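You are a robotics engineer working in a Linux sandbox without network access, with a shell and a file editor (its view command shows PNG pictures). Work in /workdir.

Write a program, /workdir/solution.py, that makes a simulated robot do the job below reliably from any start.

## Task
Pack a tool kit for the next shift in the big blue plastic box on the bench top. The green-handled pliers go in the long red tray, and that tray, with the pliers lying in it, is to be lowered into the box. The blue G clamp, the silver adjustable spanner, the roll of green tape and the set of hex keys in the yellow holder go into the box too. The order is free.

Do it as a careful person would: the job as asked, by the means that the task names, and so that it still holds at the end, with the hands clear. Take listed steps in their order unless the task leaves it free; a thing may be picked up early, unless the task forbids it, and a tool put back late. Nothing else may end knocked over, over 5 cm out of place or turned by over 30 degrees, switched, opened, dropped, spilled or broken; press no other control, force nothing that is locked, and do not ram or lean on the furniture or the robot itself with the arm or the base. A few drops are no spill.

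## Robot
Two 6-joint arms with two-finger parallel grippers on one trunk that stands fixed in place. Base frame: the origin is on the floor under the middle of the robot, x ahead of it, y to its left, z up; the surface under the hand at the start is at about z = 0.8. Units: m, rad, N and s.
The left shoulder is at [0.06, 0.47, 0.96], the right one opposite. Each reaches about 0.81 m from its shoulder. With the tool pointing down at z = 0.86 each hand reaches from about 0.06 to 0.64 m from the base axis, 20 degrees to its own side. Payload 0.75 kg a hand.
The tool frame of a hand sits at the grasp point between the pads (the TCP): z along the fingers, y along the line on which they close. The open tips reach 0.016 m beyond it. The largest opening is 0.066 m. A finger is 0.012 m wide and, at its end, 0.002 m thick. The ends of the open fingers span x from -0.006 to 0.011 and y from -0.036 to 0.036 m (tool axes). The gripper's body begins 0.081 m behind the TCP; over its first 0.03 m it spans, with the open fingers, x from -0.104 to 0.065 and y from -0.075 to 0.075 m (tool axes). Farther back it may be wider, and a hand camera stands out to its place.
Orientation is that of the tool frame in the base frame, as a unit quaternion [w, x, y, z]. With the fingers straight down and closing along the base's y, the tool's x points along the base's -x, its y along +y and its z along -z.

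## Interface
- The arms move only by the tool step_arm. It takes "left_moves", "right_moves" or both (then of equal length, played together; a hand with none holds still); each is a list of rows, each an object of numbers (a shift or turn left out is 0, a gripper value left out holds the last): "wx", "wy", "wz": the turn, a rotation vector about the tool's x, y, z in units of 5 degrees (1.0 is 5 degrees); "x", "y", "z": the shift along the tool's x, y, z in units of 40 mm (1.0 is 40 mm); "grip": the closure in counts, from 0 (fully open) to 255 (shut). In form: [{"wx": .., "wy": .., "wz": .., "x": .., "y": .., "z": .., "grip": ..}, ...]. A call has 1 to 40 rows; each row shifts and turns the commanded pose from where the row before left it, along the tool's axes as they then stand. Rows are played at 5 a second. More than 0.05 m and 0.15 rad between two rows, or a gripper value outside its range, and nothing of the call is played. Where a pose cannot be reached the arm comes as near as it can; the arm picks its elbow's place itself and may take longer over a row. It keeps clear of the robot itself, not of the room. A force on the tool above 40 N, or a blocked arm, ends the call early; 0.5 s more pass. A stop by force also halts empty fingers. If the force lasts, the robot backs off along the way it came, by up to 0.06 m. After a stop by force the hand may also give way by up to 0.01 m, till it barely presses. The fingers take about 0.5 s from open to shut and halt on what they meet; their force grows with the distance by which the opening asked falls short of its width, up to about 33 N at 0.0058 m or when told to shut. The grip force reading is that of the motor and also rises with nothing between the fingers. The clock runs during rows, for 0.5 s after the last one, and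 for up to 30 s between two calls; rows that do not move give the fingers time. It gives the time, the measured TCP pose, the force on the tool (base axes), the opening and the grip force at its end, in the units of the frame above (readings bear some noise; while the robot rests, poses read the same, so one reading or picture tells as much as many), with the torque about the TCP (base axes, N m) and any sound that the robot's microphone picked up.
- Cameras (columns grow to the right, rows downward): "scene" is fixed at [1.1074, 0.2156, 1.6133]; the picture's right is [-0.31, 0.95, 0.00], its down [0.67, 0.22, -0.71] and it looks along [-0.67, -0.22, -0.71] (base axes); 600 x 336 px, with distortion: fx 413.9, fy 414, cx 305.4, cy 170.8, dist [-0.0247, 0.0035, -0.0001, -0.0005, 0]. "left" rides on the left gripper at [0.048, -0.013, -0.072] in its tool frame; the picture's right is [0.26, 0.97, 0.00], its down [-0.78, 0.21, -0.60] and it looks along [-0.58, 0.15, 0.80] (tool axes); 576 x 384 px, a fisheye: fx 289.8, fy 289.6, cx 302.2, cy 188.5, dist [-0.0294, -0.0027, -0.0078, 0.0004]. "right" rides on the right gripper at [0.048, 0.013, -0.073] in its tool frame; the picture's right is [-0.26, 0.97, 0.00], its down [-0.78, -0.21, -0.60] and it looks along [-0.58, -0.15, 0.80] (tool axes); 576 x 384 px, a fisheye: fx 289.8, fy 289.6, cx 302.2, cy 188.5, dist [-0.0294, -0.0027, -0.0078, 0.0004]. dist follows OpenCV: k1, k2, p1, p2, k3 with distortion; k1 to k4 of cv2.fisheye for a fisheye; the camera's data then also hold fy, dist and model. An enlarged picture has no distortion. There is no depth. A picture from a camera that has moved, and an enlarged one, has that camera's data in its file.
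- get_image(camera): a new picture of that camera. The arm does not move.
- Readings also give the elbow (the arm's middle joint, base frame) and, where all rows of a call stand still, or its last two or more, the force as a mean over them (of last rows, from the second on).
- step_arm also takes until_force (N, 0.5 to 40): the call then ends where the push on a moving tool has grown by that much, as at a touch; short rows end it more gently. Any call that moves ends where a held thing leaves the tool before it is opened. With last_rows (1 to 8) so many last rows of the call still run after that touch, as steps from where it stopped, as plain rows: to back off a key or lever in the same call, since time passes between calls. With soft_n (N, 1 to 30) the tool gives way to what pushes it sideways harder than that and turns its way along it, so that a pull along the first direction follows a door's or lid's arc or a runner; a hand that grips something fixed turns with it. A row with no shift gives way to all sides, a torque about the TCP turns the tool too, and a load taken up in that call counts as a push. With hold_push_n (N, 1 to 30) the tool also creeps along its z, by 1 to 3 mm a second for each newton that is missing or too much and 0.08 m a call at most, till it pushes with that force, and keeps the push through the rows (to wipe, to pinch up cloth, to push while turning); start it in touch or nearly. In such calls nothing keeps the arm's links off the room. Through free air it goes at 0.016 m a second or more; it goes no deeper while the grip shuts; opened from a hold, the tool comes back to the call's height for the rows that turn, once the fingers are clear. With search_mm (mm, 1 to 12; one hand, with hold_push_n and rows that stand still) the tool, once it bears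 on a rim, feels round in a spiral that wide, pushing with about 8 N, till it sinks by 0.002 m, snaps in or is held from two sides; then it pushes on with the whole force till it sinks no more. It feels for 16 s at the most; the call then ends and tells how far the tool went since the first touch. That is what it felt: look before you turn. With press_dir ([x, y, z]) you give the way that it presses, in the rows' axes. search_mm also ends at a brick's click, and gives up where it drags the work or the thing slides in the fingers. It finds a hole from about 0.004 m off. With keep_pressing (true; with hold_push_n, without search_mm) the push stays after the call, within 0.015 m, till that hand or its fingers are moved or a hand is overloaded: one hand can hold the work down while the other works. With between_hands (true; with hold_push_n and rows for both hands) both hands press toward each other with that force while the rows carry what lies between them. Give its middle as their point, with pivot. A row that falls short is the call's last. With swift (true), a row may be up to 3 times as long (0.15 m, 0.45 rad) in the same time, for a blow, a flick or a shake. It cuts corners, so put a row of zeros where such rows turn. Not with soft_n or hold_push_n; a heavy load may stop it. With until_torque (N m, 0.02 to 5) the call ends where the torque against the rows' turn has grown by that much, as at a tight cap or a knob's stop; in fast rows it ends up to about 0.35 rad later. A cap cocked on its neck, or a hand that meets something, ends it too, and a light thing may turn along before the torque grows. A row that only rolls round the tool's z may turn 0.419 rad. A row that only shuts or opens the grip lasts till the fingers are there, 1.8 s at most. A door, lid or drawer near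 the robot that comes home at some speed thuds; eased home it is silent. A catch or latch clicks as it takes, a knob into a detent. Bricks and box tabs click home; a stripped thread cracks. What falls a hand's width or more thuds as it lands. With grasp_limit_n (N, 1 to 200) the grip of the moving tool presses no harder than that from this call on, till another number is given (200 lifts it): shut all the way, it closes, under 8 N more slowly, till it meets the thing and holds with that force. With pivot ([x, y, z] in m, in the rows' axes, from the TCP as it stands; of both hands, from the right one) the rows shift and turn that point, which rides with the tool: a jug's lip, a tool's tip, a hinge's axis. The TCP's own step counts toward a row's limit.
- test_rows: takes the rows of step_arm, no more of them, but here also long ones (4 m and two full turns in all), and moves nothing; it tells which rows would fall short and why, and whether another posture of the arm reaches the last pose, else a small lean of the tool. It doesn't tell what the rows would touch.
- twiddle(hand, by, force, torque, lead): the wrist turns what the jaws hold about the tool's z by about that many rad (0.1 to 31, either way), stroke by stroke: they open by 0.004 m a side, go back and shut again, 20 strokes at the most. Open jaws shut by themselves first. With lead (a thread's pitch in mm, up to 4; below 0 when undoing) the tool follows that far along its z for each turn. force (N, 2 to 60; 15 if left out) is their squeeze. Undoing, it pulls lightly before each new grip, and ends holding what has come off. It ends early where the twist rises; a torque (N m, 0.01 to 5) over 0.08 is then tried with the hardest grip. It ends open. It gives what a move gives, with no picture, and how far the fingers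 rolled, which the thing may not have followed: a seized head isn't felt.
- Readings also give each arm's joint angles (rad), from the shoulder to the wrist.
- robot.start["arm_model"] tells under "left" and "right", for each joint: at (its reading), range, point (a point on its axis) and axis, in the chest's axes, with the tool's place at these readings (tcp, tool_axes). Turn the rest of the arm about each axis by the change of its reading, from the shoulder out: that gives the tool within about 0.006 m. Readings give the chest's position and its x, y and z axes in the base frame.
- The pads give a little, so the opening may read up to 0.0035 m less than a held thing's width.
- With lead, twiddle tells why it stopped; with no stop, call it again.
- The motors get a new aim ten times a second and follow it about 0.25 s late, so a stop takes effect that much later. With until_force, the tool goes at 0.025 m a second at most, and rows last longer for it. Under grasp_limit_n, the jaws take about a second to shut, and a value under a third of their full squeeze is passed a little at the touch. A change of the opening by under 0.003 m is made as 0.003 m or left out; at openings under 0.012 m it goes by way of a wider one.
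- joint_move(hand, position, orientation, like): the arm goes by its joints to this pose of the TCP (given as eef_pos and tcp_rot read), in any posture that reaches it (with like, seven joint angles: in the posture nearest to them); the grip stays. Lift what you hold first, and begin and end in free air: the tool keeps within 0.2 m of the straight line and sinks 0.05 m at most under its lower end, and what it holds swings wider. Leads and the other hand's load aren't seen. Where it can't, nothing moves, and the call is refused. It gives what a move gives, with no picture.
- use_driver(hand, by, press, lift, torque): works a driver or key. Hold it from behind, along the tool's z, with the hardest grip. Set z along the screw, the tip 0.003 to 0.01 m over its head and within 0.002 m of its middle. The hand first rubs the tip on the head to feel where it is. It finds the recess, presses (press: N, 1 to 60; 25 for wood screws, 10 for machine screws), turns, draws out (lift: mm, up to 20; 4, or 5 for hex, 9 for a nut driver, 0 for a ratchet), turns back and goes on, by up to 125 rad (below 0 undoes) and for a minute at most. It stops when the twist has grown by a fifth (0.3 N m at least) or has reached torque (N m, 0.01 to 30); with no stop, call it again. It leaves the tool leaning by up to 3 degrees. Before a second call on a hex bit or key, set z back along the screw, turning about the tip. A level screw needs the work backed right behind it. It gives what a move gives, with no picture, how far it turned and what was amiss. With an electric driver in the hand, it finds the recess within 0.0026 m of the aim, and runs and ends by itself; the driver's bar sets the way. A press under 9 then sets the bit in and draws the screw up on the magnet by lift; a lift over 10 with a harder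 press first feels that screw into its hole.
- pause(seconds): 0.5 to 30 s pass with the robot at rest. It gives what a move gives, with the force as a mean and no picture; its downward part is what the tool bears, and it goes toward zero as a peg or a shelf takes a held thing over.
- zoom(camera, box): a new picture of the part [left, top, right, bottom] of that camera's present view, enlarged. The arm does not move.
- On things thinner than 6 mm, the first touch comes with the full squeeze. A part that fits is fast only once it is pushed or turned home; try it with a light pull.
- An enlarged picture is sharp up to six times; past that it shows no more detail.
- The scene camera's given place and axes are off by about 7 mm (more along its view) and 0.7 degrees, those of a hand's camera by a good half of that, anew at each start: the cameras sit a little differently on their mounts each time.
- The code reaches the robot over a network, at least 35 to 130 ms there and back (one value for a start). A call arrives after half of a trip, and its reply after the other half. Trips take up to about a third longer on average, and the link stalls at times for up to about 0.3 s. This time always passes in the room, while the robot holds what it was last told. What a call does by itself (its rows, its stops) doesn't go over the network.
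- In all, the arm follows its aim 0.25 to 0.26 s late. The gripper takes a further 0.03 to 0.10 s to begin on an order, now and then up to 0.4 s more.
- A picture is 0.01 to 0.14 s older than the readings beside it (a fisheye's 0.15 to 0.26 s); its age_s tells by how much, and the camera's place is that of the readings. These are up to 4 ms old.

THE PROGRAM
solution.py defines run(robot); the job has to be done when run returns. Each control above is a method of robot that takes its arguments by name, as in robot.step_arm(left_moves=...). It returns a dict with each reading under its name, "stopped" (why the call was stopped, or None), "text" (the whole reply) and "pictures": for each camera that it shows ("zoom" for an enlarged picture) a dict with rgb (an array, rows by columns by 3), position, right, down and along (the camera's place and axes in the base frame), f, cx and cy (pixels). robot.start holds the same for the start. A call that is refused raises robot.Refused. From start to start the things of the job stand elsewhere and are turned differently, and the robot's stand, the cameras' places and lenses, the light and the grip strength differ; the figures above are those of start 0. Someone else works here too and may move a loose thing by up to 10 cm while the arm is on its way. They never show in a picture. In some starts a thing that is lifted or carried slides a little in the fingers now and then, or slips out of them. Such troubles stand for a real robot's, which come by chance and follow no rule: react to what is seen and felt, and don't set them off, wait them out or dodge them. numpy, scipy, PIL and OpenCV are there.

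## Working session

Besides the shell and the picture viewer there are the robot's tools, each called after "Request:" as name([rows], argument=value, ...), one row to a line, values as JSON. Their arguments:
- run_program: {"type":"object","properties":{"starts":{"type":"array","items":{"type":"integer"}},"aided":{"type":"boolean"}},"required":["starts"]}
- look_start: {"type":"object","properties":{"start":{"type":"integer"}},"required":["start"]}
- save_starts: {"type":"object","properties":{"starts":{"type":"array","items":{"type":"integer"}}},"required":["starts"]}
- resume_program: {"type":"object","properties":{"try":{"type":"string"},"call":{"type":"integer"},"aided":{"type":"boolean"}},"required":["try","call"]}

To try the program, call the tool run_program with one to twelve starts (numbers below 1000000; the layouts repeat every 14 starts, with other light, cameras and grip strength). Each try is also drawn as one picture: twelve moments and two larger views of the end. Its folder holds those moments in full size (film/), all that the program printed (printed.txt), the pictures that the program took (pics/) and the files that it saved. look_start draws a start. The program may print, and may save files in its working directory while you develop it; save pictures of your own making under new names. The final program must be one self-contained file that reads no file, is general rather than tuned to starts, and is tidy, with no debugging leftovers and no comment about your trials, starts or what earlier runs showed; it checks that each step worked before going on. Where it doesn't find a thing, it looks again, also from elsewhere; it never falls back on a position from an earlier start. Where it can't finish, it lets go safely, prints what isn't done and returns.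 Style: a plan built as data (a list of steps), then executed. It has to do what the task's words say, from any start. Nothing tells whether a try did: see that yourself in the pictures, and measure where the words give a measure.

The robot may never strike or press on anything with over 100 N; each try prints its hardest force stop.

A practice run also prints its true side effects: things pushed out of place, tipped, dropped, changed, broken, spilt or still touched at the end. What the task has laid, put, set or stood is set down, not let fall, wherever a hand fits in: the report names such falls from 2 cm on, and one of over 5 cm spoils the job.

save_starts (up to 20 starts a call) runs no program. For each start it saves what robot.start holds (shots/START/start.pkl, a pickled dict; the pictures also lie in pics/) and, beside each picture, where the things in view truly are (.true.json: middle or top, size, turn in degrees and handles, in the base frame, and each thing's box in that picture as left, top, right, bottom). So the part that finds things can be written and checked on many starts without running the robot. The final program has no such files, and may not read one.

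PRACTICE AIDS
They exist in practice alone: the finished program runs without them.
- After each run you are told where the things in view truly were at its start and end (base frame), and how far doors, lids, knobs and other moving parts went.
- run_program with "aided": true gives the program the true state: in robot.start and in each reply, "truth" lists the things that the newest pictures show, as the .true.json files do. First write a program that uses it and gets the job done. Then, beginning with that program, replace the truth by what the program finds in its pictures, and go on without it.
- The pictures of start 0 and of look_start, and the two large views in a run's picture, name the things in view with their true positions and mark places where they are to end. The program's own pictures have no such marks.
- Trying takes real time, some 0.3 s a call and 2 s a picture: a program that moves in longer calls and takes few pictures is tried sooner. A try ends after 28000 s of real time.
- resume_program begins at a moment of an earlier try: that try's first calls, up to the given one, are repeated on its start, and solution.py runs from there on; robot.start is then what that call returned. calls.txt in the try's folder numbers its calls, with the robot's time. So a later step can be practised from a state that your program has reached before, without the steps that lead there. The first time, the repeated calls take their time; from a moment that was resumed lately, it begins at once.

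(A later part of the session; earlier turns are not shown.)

```bash
cd /workdir/dev; ls; wc -l p1.py p2.py p3.py; cat p1.py
```

```text
__pycache__
c1.py
c2.py
c3.py
c4.py
c5.py
c6.py
c7.py
c8.py
c9.py
cams.pkl
devlog.py
err.pkl
exp1.py
exp2.py
h1.py
h2.py
h3.py
h4.py
h5.py
h6.py
h7.py
hex.pkl
j1.py
j2.py
j3.py
j4.py
j5.py
kin.py
lg.sh
load.py
m0.png
m1.png
m2.png
main.py
main_020.py
mc.py
mk.sh
mont.py
p1.bak
p1.py
p2.bak
p2.py
p3.bak
p3.py
pl.sh
pl_a.txt
pl_b.txt
plan.py
plan2.py
probe1.py
q1.py
q2.py
q3.py
q4.py
q5.py
q6.py
q7.py
q8.py
q9.py
r1.py
rect.py
resume.py
s1.py
sm.sh
spn.pkl
t.png
t0.png
t1.png
t1.py
t2.png
t3.png
t4.png
t7.png
tile.py
tr.sh
v1.py
v2.py
v3.py
v4.py
v5.py
vis.py
w1.py
w2.py
w2a.txt
w2b.txt
w3.py
w4.py
w5.py
w6.py
w7.py
w8.py
w9.py
x1.py
zooms.pkl
  586 p1.py
  663 p2.py
  491 p3.py
 1740 total
"""Pack the tool kit into the blue box.

The things are found by matching their outlines in the pictures.  One Kalman
filter holds where they lie together with the errors of the scene camera and of
both arms, so every look with a hand camera also corrects that arm.  Grips and
places in the box are chosen together, for reach and for clearance.  The job is
the list PLAN at the end; each step is checked, and repeated if it did not hold.

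Poses are 4 x 4 matrices in the base frame.  The hand frame is the tool frame
turned upright: it is the identity with the fingers down, closing along y.
"""
import functools
import itertools
from contextlib import suppress
from dataclasses import dataclass, field, replace

import cv2
import numpy as np
from numpy.linalg import inv, norm
from scipy import ndimage
from scipy.spatial.transform import Rotation

MM = 0.001
DEG = np.pi / 180
BENCH = 0.8                                 # height of the bench top
WORK_AREA = ((0.17, 0.92), (-0.70, 0.78))   # x and y range in which things are sought
SIDES = ("left", "right")


# ---------------------------------------------------------------- geometry

def turn(vector):
    return Rotation.from_rotvec(vector).as_matrix()


def frame(rotation=np.eye(3), at=(0, 0, 0)):
    pose = np.eye(4)
    pose[:3, :3], pose[:3, 3] = rotation, at
    return pose


def shift(x=0.0, y=0.0, z=0.0):
    return frame(at=(x, y, z))


def flat(x, y, yaw, z=0.0):
    return frame(turn([0, 0, yaw]), (x, y, z))


def twist(vector):
    return frame(turn(vector[3:]), vector[:3])


def untwist(pose):
    return np.r_[pose[:3, 3], Rotation.from_matrix(pose[:3, :3]).as_rotvec()]


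def apply(pose, points):
    return np.asarray(points) @ pose[:3, :3].T + pose[:3, 3]


def yaw_of(pose):
    """The turn about the vertical that is left when the lean is taken out."""
    return np.arctan2(pose[..., 1, 0] - pose[..., 0, 1], pose[..., 0, 0] + pose[..., 1, 1])


def wrap(angle, period=2 * np.pi):
    return (angle + period / 2) % period - period / 2


def ramp(value, low, high):
    return np.clip((value - low) / (high - low), 0, 1)


def spread(*deviations):
    """The covariance of three shifts (mm) and three turns (degrees)."""
    return np.diag((np.array(deviations) * np.repeat([MM, DEG], 3)) ** 2)


def nudge(pose, by):
    """The pose shifted, and turned about its own origin, along the base's axes."""
    return frame(by[:3, :3] @ pose[:3, :3], pose[:3, 3] + by[:3, 3])


HEADINGS = np.arange(0, 360, 15) * DEG
DIRECTIONS = np.c_[np.cos(HEADINGS), np.sin(HEADINGS)]
QUARTER = len(HEADINGS) // 4


def extents(points):
    """How far the points reach toward each of the HEADINGS."""
    return (points[:, :2] @ DIRECTIONS.T).max(0)


# ---------------------------------------------------------------- shapes (convex parts, in mm)

def block(xs, ys, zs):
    return np.array(list(itertools.product(xs, ys, zs)), float)


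def prism(corners, zs):
    return np.array([(x, y, z) for x, y in corners for z in zs], float)


def rounded(length, width, radius, zs, at=(0, 0), steps=5):
    angles = np.concatenate([np.linspace(0, 90, steps) + 90 * k for k in range(4)]) * DEG
    centres = np.repeat([[1, 1], [-1, 1], [-1, -1], [1, -1]], steps, 0)
    centres = centres * [length / 2 - radius, width / 2 - radius] + at
    return prism(centres + radius * np.c_[np.cos(angles), np.sin(angles)], zs)


def drum(xs, y, z, radius):
    angles = np.arange(0, 360, 22.5) * DEG
    return np.array([(x, y + radius * np.cos(a), z + radius * np.sin(a)) for x in xs for a in angles])


def tube(nodes):
    """Parts along nodes of (x, y, z, level radius, upright radius)."""
    k = np.arange(60) + 0.5
    z, around = 1 - k / 30, k * np.pi * (3 - 5 ** 0.5)
    ball = 1.025 * np.c_[np.sqrt(1 - z * z) * np.cos(around), np.sqrt(1 - z * z) * np.sin(around), z]
    balls = [np.array(node[:3]) + ball * (node[3], node[3], node[4]) for node in nodes]
    return [np.vstack(pair) for pair in zip(balls, balls[1:])]


def bend(x, y, radius, start):
    return [(x + radius * np.cos(a), y + radius * np.sin(a)) for a in (start - np.arange(0, 91, 30)) * DEG]


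def mirrored(parts):
    return [part * [1, -1, 1] for part in parts]


def both_sides(parts):
    return parts + mirrored(parts)


def metres(parts):
    return [part * MM for part in parts]


def walk(loop, step):
    """Evenly spaced points round a closed polygon, and its direction at each."""
    sides = np.roll(loop, -1, 0) - loop
    lengths = norm(sides, axis=1) + 1e-12
    ends = np.r_[0, np.cumsum(lengths)]
    along = np.arange(min(step, ends[-1]) / 2, ends[-1], step)
    k = np.searchsorted(ends, along) - 1
    ways = sides[k] / lengths[k, None]
    return loop[k] + ways * (along - ends[k])[:, None], ways


def hull(points, seen_as=None):
    plane = points[:, :2] if seen_as is None else seen_as
    return points[cv2.convexHull(plane.astype(np.float32), returnPoints=False).ravel()]


def outline(parts, eye, step, masks=()):
    """Points on the silhouette of the parts as seen from an eye above them, outside the masks, and its direction."""
    def cast(points):
        return (points[:, :2] - eye[:2]) / np.maximum(eye[2] - points[:, 2:], MM)

    loops = [hull(part, cast(part)) for part in (*parts, *masks)]
    walks = [walk(loop, step) for loop in loops[:len(parts)]]
    owner = np.concatenate([np.full(len(w[0]), k) for k, w in enumerate(walks)])
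    points, ways = (np.vstack(column) for column in zip(*walks))
    along = cast(points + ways * 1e-4) - cast(points)
    along /= norm(along, axis=1, keepdims=True) + 1e-15
    outside = cast(points) + along[:, ::-1] * [1, -1] * 0.4 * MM / max(eye[2], 0.03)
    keep = np.ones(len(points), bool)
    for k, loop in enumerate(loops):
        corners = cast(loop)
        sides = np.roll(corners, -1, 0) - corners
        cross = sides[:, 0] * (outside[:, 1:] - corners[:, 1]) - sides[:, 1] * (outside[:, :1] - corners[:, 0])
        keep &= ~((cross >= 0).all(1) & (owner != k))
    return points[keep], ways[keep]


@dataclass(frozen=True)
class Grip:
    """A place to take a thing by: the pinch point and the hand's yaw in the thing's frame."""
    x: float
    y: float
    yaw: float
    width: float            # of the thing between the fingers
    opening: float          # of the fingers on the way down
    tip_height: float       # of the fingertips over what the thing lies on
    cost: float = 0.0
    pitch: float = 40.0     # largest lean about the closing line, degrees
    roll: float = 8.0       # largest lean across it, degrees
    lean: float = 0.0       # the lean across it that holds best, from which the roll is counted, degrees
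    wobble: float = 5.0     # by how much the thing may roll in the fingers, degrees
    firm: bool = True       # or a makeshift, for where no firm grip can be had

    @property
    def snug(self):
        """The opening with which the fingers go the last bit down."""
        return min(self.opening, self.width + 0.008 + (self.roll + abs(self.lean)) / 3000)


@dataclass(eq=False)
class Shape:
    """A thing as it lies in one way; its origin is under its middle."""
    colour: str
    seen: list                                      # the parts that have this colour
    bare: list = field(default_factory=list)        # its other parts
    holes: list = field(default_factory=list)       # loops that bound the colour from within
    mixed: list = field(default_factory=list)       # parts of many colours, against which it has no clear edge
    grips: list = field(default_factory=list)
    period: float = 2 * np.pi                       # of its symmetry about the vertical
    hollow: tuple = None                            # inner length, width and floor height
    vague: float = 1.0                              # how many times less sure its edges are
    shut: "Shape" = None                            # what a squeeze makes of it, if it lies open
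    cover_cost: float = 14.0                        # of laying another thing partly on it

    def __post_init__(self):
        self.parts = self.seen + self.bare + self.mixed
        self.corners = np.vstack(self.parts)
        self.height = self.corners[:, 2].max()
        self.extents = extents(self.corners)
        self.radius = self.extents.max()
        self.contours = {}
        self.prisms = [(extents(part), part[:, 2].max()) for part in self.parts]

    def inset(self, points):
        """How far points lie within the inner walls of a hollow shape."""
        return (np.array(self.hollow[:2]) / 2 - np.abs(points[..., :2])).min(-1)

    def distance(self, points, from_within=False):
        """How near the points come to the shape, or from within to the walls of a hollow one."""
        if from_within:
            return np.maximum(self.inset(points), points[:, 2] - self.height).min()
        along = points[:, :2] @ DIRECTIONS.T
        return min(np.maximum((along - sides).max(1), points[:, 2] - top).min() for sides, top in self.prisms)

    def hides(self, points, eye):
        """Which points the walls of a hollow shape hide from an eye."""
        share = np.clip((self.height - points[..., 2]) / np.maximum(eye[2] - points[..., 2], MM), 0, 1)
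        ray = np.array([points + (eye - points) * share[..., None] * part for part in (0.25, 0.5, 0.75, 1)])
        blocked = (np.abs(ray[..., :2]) < self.extents[[0, QUARTER]] + 2 * MM).all(-1).any(0)
        return np.where(self.inset(points) > -2 * MM, self.inset(ray[-1]) < 0, blocked & (share > 0))

    def contour(self, eye, step):
        pieces = [outline(self.seen, eye, step, self.mixed)] + [walk(hole[::-1], step) for hole in self.holes]
        return (np.vstack(column) for column in zip(*pieces))

    def rough_contour(self, eye, step):
        """The contour for an eye near this one, kept for reuse."""
        height = 2.0 ** (np.round(2 * np.log2(eye[2])) / 2)
        key = (*(np.round(3 * eye[:2] / eye[2]) / 3 * height), height)
        if key not in self.contours:
            self.contours[key] = tuple(self.contour(np.array(key), step))
        return self.contours[key]

    def turned_over(self):
        return replace(self, seen=mirrored(self.seen), bare=mirrored(self.bare),
                       holes=[hole[::-1] for hole in mirrored(self.holes)],
                       grips=[replace(grip, y=-grip.y, yaw=-grip.yaw, lean=-grip.lean) for grip in self.grips])


BOX = Shape(
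    "blue", metres([rounded(311, 411, 20, (115, 120)), rounded(298.5, 398.5, 14, (3, 115))]),
    period=np.pi, hollow=(0.290, 0.390, 0.005))

TRAY = Shape(
    "red", metres([rounded(229.5, 64.7, 10, (3, 24.3))]),
    period=np.pi, hollow=(0.225, 0.060, 0.003), cover_cost=40.0)


def pliers(angle, **details):
    """The pliers, opened by so many degrees."""
    handle = tube([(x, y, 8.5, r, 1.25 * r) for x, y, r in (
        (-80, 20.5, 6.5), (-60, 21, 6.5), (-40, 21, 6.5), (-15, 18.5, 6.8), (9, 14.8, 8.2))])
    steel = [prism([(16, 0), (16, 18), (36, 11.5), (36, 0)], (3, 14)),
             prism([(36, 0), (36, -11.5), (68, -12), (87, -5), (87, 0)], (2, 15))]
    swing = shift(x=45) @ flat(0, 0, -angle / 2 * DEG) @ shift(x=-45)
    seen, bare = (metres(both_sides([apply(swing, part) for part in parts])) for parts in (handle, steel))
    return Shape("green", seen, bare, **details)


PLIERS = pliers(0, grips=[
    Grip(0.010, 0, 0, 0.047, 0.066, 0.003, pitch=25, roll=0),
    Grip(0.010, 0, 0, 0.047, 0.056, 0.003, 2.0, pitch=25, roll=0),
    Grip(0.030, 0, 0, 0.032, 0.040, 0.004, 12.0, pitch=25, roll=0)])

OPEN_PLIERS = [pliers(angle, shut=PLIERS, grips=[Grip(0.026 + angle / 5000, 0, 0, 0.033, 0.066, 0.003)])
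               for angle in range(6, 43, 4)]

CLAMP = Shape(
    "violet",
    metres(tube([(x, y, 11.7 - 0.048 * y, 10.5, 9.8) for x, y in
                 [(-36, -12)] + bend(-11, 14, 25, 180) + bend(62, 14, 25, 90) + [(87, -12)]])
           + [drum((-47, -25), -20.5, 12.5, 12), drum((74, 82), -20.5, 12.5, 11.5)]),
    bare=metres([drum((-97, 18), -20.5, 12.5, 5.5), drum((18, 27), -20.5, 12.5, 11),
                 block((-92, -86), (-50, 10), (10, 16))]),
    grips=[Grip(0.014, 0.039, 0, 0.021, 0.046, 0.001, roll=0, lean=8, wobble=15),
           Grip(0.014, 0.039, 0, 0.021, 0.046, 0.001, 8.0, roll=0, wobble=15),
           Grip(-0.036, 0.006, 90 * DEG, 0.021, 0.050, 0.001, wobble=15, firm=False)])

SPANNER = Shape(
    "steel",
    metres([np.vstack([rounded(19.3, 19.3, 9.6, (7, 10), at=(-95.4, 1)), block((8,), (-7.6, 9.6), (7, 10))]),
            prism([(7, -7.6), (7, 9.6), (38, 14), (44, -13)], (8, 10)),
            prism([(35, 6), (39.5, 21), (45.5, 25.5), (70.5, 28), (74, 0), (64, -24), (50.5, -18), (43, -13)], (11, 14)),
            prism([(70, 28), (83.5, 24.5), (95.5, 15), (103, 0), (72, 9)], (13, 14)),
            prism([(71.5, -3), (97, -13), (85.5, -24), (75.5, -27.5), (63.5, -24)], (13, 14))]),
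    bare=metres([block((45, 70), (-15, 22), (0, 11))]),
    holes=metres([rounded(11, 11, 5.5, (10,), at=(-95, 1)),
                  prism([(64, -8.7), (69.6, 10.2), (55, 14.6), (49.2, -4.2)], (14,))]),
    grips=[Grip(0.006, 0.001, 0, 0.021, 0.052, 0.001, roll=0, wobble=1),
           Grip(0.006, 0.001, 0, 0.021, 0.042, 0.001, wobble=1, firm=False)],
    vague=3, cover_cost=10.0)

TAPE = Shape(
    "green", metres([rounded(62, 62, 31, (1, 19), steps=9)]),
    holes=metres([rounded(41, 41, 20.5, (19,), steps=9)]), period=0.0,
    grips=[Grip(0.024 * np.cos(a), 0.024 * np.sin(a), a + 90 * DEG, 0.0135, 0.038, 0.002, pitch=44)
           for a in np.arange(0, 360, 30) * DEG])

HEX_KEYS = Shape(
    "yellow", metres(both_sides([block((-51.7, 51.7), (13.3, 18), (3, 27.3))])),
    mixed=metres([block((-50, 50), (-13.3, 13.3), (2, 23))]),
    period=np.pi,
    grips=[Grip(x, 0, 0, 0.036, 0.066, 0.002, abs(x) / 0.03, pitch=44, roll=24) for x in (0, 0.025, -0.025)])

HEX_KEYS_ON_SIDE = Shape(
    "yellow", metres([block((-52, 52), (-14, 14), (1, 36))]),
    period=np.pi, grips=[Grip(0, 0, 0, 0.028, 0.060, 0.002, roll=24)])

SHAPES = {
    "box": [BOX],
    "tray": [TRAY],
    "pliers": [PLIERS, *OPEN_PLIERS],
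    "clamp": [CLAMP, CLAMP.turned_over()],
    "spanner": [SPANNER, SPANNER.turned_over()],
    "tape": [TAPE],
    "hex keys": [HEX_KEYS, HEX_KEYS_ON_SIDE],
}
WEIGHTS = {"tray": 3.0, "pliers": 2.1, "clamp": 5.0, "spanner": 2.6, "tape": 0.5, "hex keys": 2.6}      # as carried, N

TIP = 0.016                 # the fingertips' depth under the TCP
FULL_OPENING = 0.066


def finger_wedges(opening):
    """The straight lower parts of both fingers, in the hand frame."""
    wedge = np.vstack([block((-8.0, 1.85), (0.07, 1.87), (-16,)),
                       block((-21.2,), (4.5, 30.7), (50,)), block((25.2,), (6.4, 18), (50,))])
    return both_sides([wedge * MM + [0, opening / 2, 0]])


def finger_blocks(opening):
    """Two blocks for each finger that cover all of it, in the hand frame."""
    lower = np.vstack([block((-8, 2), (0, 2), (-16,)), block((-21, 23), (3, 26), (40,))])
    knuckle = block((-31, 31), (3, 27), (38, 68))
    return both_sides([part * MM + [0, opening / 2, 0] for part in (lower, knuckle)])


HAND_BLOCKS = metres([
    block((-20, 25), (-75, 75), (66, 86)),          # rail
    block((-33, 38), (-75, 75), (86, 112)),         # its plate
    block((-66, -33), (-28, 28), (56, 90)),         # hand camera
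    block((38, 116), (-25, 25), (95, 155)),         # bracket
    block((-32, 38), (-40, 40), (112, 215))])       # wrist


# ---------------------------------------------------------------- pictures

def sample(image, pixels, outside=np.nan):
    grid = pixels.astype(np.float32).reshape(-1, pixels.shape[-2], 2)
    values = cv2.remap(image, grid[..., 0], grid[..., 1], cv2.INTER_LINEAR,
                       borderMode=cv2.BORDER_CONSTANT, borderValue=outside)
    return values.reshape(pixels.shape[:-1] + image.shape[2:])


class View:
    """One picture, white-balanced, with its lens and a mask of what it cannot show."""

    def __init__(self, picture, white=None):
        self.picture = picture
        self.f = picture["f"]
        axes = np.c_[picture["right"], picture["down"], picture["along"]]
        self.stated = frame(Rotation.from_matrix(axes).as_matrix(), picture["position"])
        rgb = cv2.GaussianBlur(picture["rgb"].astype(np.float32), (0, 0), 0.7)
        high, low = rgb.max(2), rgb.min(2)
        grey = (high - low < 0.25 * high) & (high > 60) & (high < 240)
        if white is None:
            white = np.median(rgb[grey], 0) if grey.sum() > 2000 else np.full(3, 140.0)
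        self.white = white
        self.rgb = rgb * (white.mean() / white).astype(np.float32)
        self.blind = np.zeros(high.shape, np.float32)
        if picture.get("model") == "fisheye":
            rows, columns = np.indices(high.shape)
            self.blind[np.hypot(columns - picture["cx"], rows - picture["cy"]) > 1.0 * self.f] = 1
        self.maps = {}

    def pixels(self, points):
        """Where points, given in the camera's frame, show in the picture."""
        x, y, z = np.moveaxis(points, -1, 0)
        model, k = self.picture.get("model"), self.picture.get("dist")
        if model == "fisheye":
            across = np.hypot(x, y) + 1e-12
            angle = np.minimum(np.arctan2(across, z), 1.45)
            gain = angle * np.polyval([k[3], k[2], k[1], k[0], 1], angle ** 2) / across
            u, v = x * gain, y * gain
        else:
            u, v = x / np.maximum(z, MM), y / np.maximum(z, MM)
            if k is not None:
                r2 = np.minimum(u * u + v * v, 2)
                gain = np.polyval([k[4], k[1], k[0], 1], r2)
                u, v = (u * gain + 2 * k[2] * u * v + k[3] * (r2 + 2 * u * u),
                        v * gain + 2 * k[3] * u * v + k[2] * (r2 + 2 * v * v))
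        return np.stack([self.picture["cx"] + self.f * u,
                         self.picture["cy"] + self.picture.get("fy", self.f) * v], -1)

    def silhouette(self, parts, pose):
        """A mask of what these parts hide; pose is theirs in the camera's frame."""
        mask = np.zeros(self.blind.shape, np.uint8)
        for part in parts:
            points, _ = outline([part], inv(pose)[:3, 3], 2 * MM)
            if len(points) > 2:
                cv2.fillPoly(mask, [self.pixels(apply(pose, points)).round().astype(np.int32)], 1)
        return mask

    def cover(self, parts, pose):
        """Mark as blind what these parts hide, with a margin."""
        self.blind = np.maximum(self.blind, cv2.dilate(self.silhouette(parts, pose), np.ones((9, 9), np.uint8)))

    def colour(self, name):
        """How much each pixel has of the named colour; an edge of it is a step of about 1."""
        if name not in self.maps:
            r, g, b = cv2.split(self.rgb)
            high = self.rgb.max(2)
            scale = high + 15
            rules = {
                "green": lambda: ramp((g - np.maximum(r, b)) / scale, 0.06, 0.26),
                "red": lambda: ramp((r - np.maximum(g, b)) / scale, 0.15, 0.45) * (1 - ramp(g / (r + 1), 0.55, 0.7)),
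                "yellow": lambda: (ramp((np.minimum(r, 1.25 * g) - b) / self.white.mean(), 0.14, 0.36)
                                   * ramp(g / (r + 1), 0.5, 0.65)),
                "blue": lambda: ramp((b - r) / scale, 0.10, 0.36),
                "violet": lambda: ramp((b - r) / scale, 0.10, 0.36) * 2 * ramp((b - g) / (abs(b - r) + 1), 0.52, 0.76),
                "black": lambda: 1 - ramp(high / self.white.mean(), 0.25, 0.6),
                "steel": lambda: 2 * np.log(self.rgb.min(2) + 15),
            }
            self.maps[name] = rules[name]().astype(np.float32)
        return self.maps[name]

    def edges(self, colour, pose, points, ways, reach):
        """Seek the colour's edge across a contour, up to reach pixels away.

        Gives for each point the edge's distance outward, whether one was found, whether the
        point is in view, and by how many pixels it moves outward for a shift in its own frame.
        """
        at = self.pixels(apply(pose, points))
        moves = np.stack([self.pixels(apply(pose, points + axis * 1e-5)) - at for axis in np.eye(3)], 1) / 1e-5
        along = np.einsum("ni,nij->nj", ways, moves)
        out = along[:, ::-1] * [-1, 1] / (norm(along, axis=1, keepdims=True) + 1e-12)
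        span = 2 if reach < 8 else 3
        steps = np.arange(-reach - span, reach + span + 1)
        line = at[:, None] + out[:, None] * steps[:, None]
        values = sample(self.colour(colour), line)
        values[~(sample(self.blind, line) < 0.5)] = np.nan
        count = 2 * reach + 1
        fall = sum(values[:, span - k:][:, :count] - values[:, span + k:][:, :count]
                   for k in range(1, span + 1)) / span
        in_view = np.isfinite(fall[:, reach])
        fall, steps = np.nan_to_num(fall), steps[span:-span]
        if colour == "steel":
            fall = np.maximum(fall, -0.6 * fall)
        best = np.argmax(np.minimum(fall, 1.2) * (1 - 0.5 * (steps / (reach + 1)) ** 2), 1)
        found = in_view & (fall[np.arange(len(at)), best] > 0.3)
        fine = steps[best, None] + np.arange(-3, 3.1, 0.5)
        rgb = sample(self.rgb, at[:, None] + out[:, None] * fine[..., None], 0)
        contrast = rgb[:, 1:2] - rgb[:, -2:-1]
        if colour == "steel":
            contrast = rgb[:, 4:5] - rgb[:, -5:-4]
        elif colour != "black":
            contrast -= contrast.mean(2, keepdims=True)
        slope = ((rgb[:, :-2] - rgb[:, 2:]) * contrast).sum(2)
        slope = np.maximum(slope - 0.6 * slope.max(1, keepdims=True), 0) + 1e-9
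        distance = (slope * fine[:, 1:-1]).sum(1) / slope.sum(1)
        return distance, found, in_view, np.einsum("nij,nj->ni", moves, out)


@dataclass
class Match:
    """A shape fitted into a picture."""
    pose: np.ndarray            # in the camera's frame
    noise: np.ndarray           # covariance of what the edges alone say, as a twist of that pose
    offset: np.ndarray          # the twist that they still ask for
    support: float              # share of the contour in view that lies on an edge
    in_view: float              # share of the contour that is in view

    @property
    def score(self):
        return self.support * min(self.in_view / 0.6, 1) ** 0.5


def fit(view, colour, contour, pose, covariance, reach, hidden=None, pivot=np.eye(4)):
    """Move a contour onto the picture's edges; covariance says how far it may shift and turn about pivot."""
    start, stiffness = pose, inv(covariance)
    for reach in [r for r in (40, 30, 22, 16, 11, 8, 6) if r <= reach] + [5, 4, 3, 3]:
        eye = inv(pose)[:3, 3]
        points, ways = contour(eye, max(1.5 * MM, 3 * norm(eye) / view.f))
        distance, found, in_view, gain = view.edges(colour, pose, points, ways, reach)
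        if hidden is not None:
            in_view &= ~hidden(apply(pose, points))
        found &= in_view
        gain = gain @ pivot[:3, :3]
        jacobian = np.c_[gain, np.cross(apply(inv(pivot), points), gain)]
        weight = found / (1 + (3 * distance / reach) ** 2) / 1.5 ** 2
        information, pull = jacobian.T @ (jacobian * weight[:, None]), jacobian.T @ (weight * distance)
        step = np.linalg.solve(information + stiffness, pull + stiffness @ untwist(inv(pose @ pivot) @ start @ pivot))
        pose = pose @ pivot @ twist(step) @ inv(pivot)
    slack = max(1.5, 1.2 * MM * view.f / norm(eye))
    support = (found & (np.abs(distance) < slack)).sum() / max(in_view.sum(), 1)
    noise = inv(information + np.eye(6))
    return Match(pose, noise, noise @ (pull - information @ step), support, in_view.mean())


def candidates(view, camera, shape, level, area, hidden):
    """Likely poses of a shape lying at this level, from a top view of the area."""
    cell = np.clip(shape.radius / 45, 1.5 * MM, 5 * MM)
    height = level + shape.height / 2
    border = shape.radius + 0.1
    xs, ys = (np.arange(low - border, high + border, cell) for low, high in area)
    ground = np.stack([*np.meshgrid(xs, ys), np.full((len(ys), len(xs)), height)], -1)
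    in_camera = apply(inv(camera), ground)
    pixels = view.pixels(in_camera)
    usable = sample(view.blind, pixels) < 0.5
    if hidden is not None:
        usable &= ~hidden(in_camera)
    top = np.where(usable, sample(view.colour(shape.colour), pixels), np.float32(np.nan))
    gx, gy = (np.nan_to_num(cv2.Sobel(top, cv2.CV_32F, *order)) / 8 for order in ((1, 0), (0, 1)))
    size = np.hypot(gx, gy) + 1e-6
    gx, gy, strength = gx / size, gy / size, ramp(size, 0.02, 0.12)
    if shape.colour == "steel":
        high = view.rgb.max(2)
        grey = ((high - view.rgb.min(2) < 0.2 * high) & (high > 0.5 * view.white.mean())).astype(np.float32)
        strength *= cv2.dilate(sample(grey, pixels, 0), np.ones((3, 3)))
        gx, gy, cue = gx * gx - gy * gy, 2 * gx * gy, strength * ramp(size, 0.05, 0.4)
    else:
        cue = np.nan_to_num(top)
    edge_field = cv2.GaussianBlur(np.dstack([gx, gy]) * strength[..., None], (0, 0), 1.3)
    cue = cv2.GaussianBlur(cue, (0, 0), shape.radius / cell / 4)
    cue -= 0.7 * cv2.blur(cue, (2 * int(1.3 * shape.radius / cell) + 1,) * 2)
    inner = (np.abs(xs - xs.mean()) < np.ptp(area[0]) / 2 + 0.04) & \
            (np.abs(ys - ys.mean()) < np.ptp(area[1]) / 2 + 0.04)[:, None]
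    cue = cue * inner
    peaks = np.argwhere((cue == ndimage.maximum_filter(cue, int(shape.radius / cell))) & (cue > 0.03))
    peaks = peaks[np.argsort(-cue[tuple(peaks.T)])][:10]
    yaws = np.arange(0, shape.period, max(5 * DEG, 0.011 / shape.radius)) if shape.period else [0.0]
    half = int((shape.radius + shape.height) / cell) + 2
    window = half + int(0.85 * shape.radius / cell)
    edge_field = np.pad(edge_field, ((window, window), (window, window), (0, 0)))
    results = []
    for row, column in peaks:
        patch = edge_field[row:row + 2 * window + 1, column:column + 2 * window + 1]
        eye = camera[:3, 3] - ground[row, column]
        scored = []
        for yaw in yaws:
            lying = flat(0, 0, yaw, -shape.height / 2)
            points, ways = shape.rough_contour(apply(inv(lying), eye), 1.5 * cell)
            near, far = (apply(lying, p) for p in (points, points + ways * 1e-4))
            near, far = (eye[:2] + (p[:, :2] - eye[:2]) * eye[2] / (eye[2] - p[:, 2:]) for p in (near, far))
            inward = np.arctan2(*(far - near).T[::-1]) + np.pi / 2
            inward *= 2 if shape.colour == "steel" else 1
            template = np.zeros((2 * half + 1, 2 * half + 1, 2), np.float32)
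            u, v = np.clip((near / cell).round().astype(int) + half, 0, 2 * half).T
            template[v, u] = np.c_[np.cos(inward), np.sin(inward)] / len(u)
            _, score, _, (u, v) = cv2.minMaxLoc(cv2.matchTemplate(patch, template, cv2.TM_CCORR))
            x, y = ground[row, column, :2] + (np.array([u, v]) + half - window) * cell
            scored.append((score, flat(x, y, yaw, level)))
        results += sorted(scored, key=lambda item: -item[0])[:2]
    return [pose for score, pose in sorted(results, key=lambda item: -item[0])[:6] if score > 0.06]


def calibrate_mount(view, mount, opening):
    """The hand camera's true pose in the hand frame, from where it sees the fingers."""
    def contour(eye, _):
        points, ways = outline(finger_wedges(opening), eye, MM)
        straight = points[:, 2] < np.where(points[:, 0] < -0.004, 0.022, 0.042)
        return points[straight], ways[straight]

    match = fit(view, "black", contour, inv(mount), spread(3.5, 3.5, 3.5, 0.25, 0.25, 0.25), 40, pivot=mount)
    return inv(match.pose)
```

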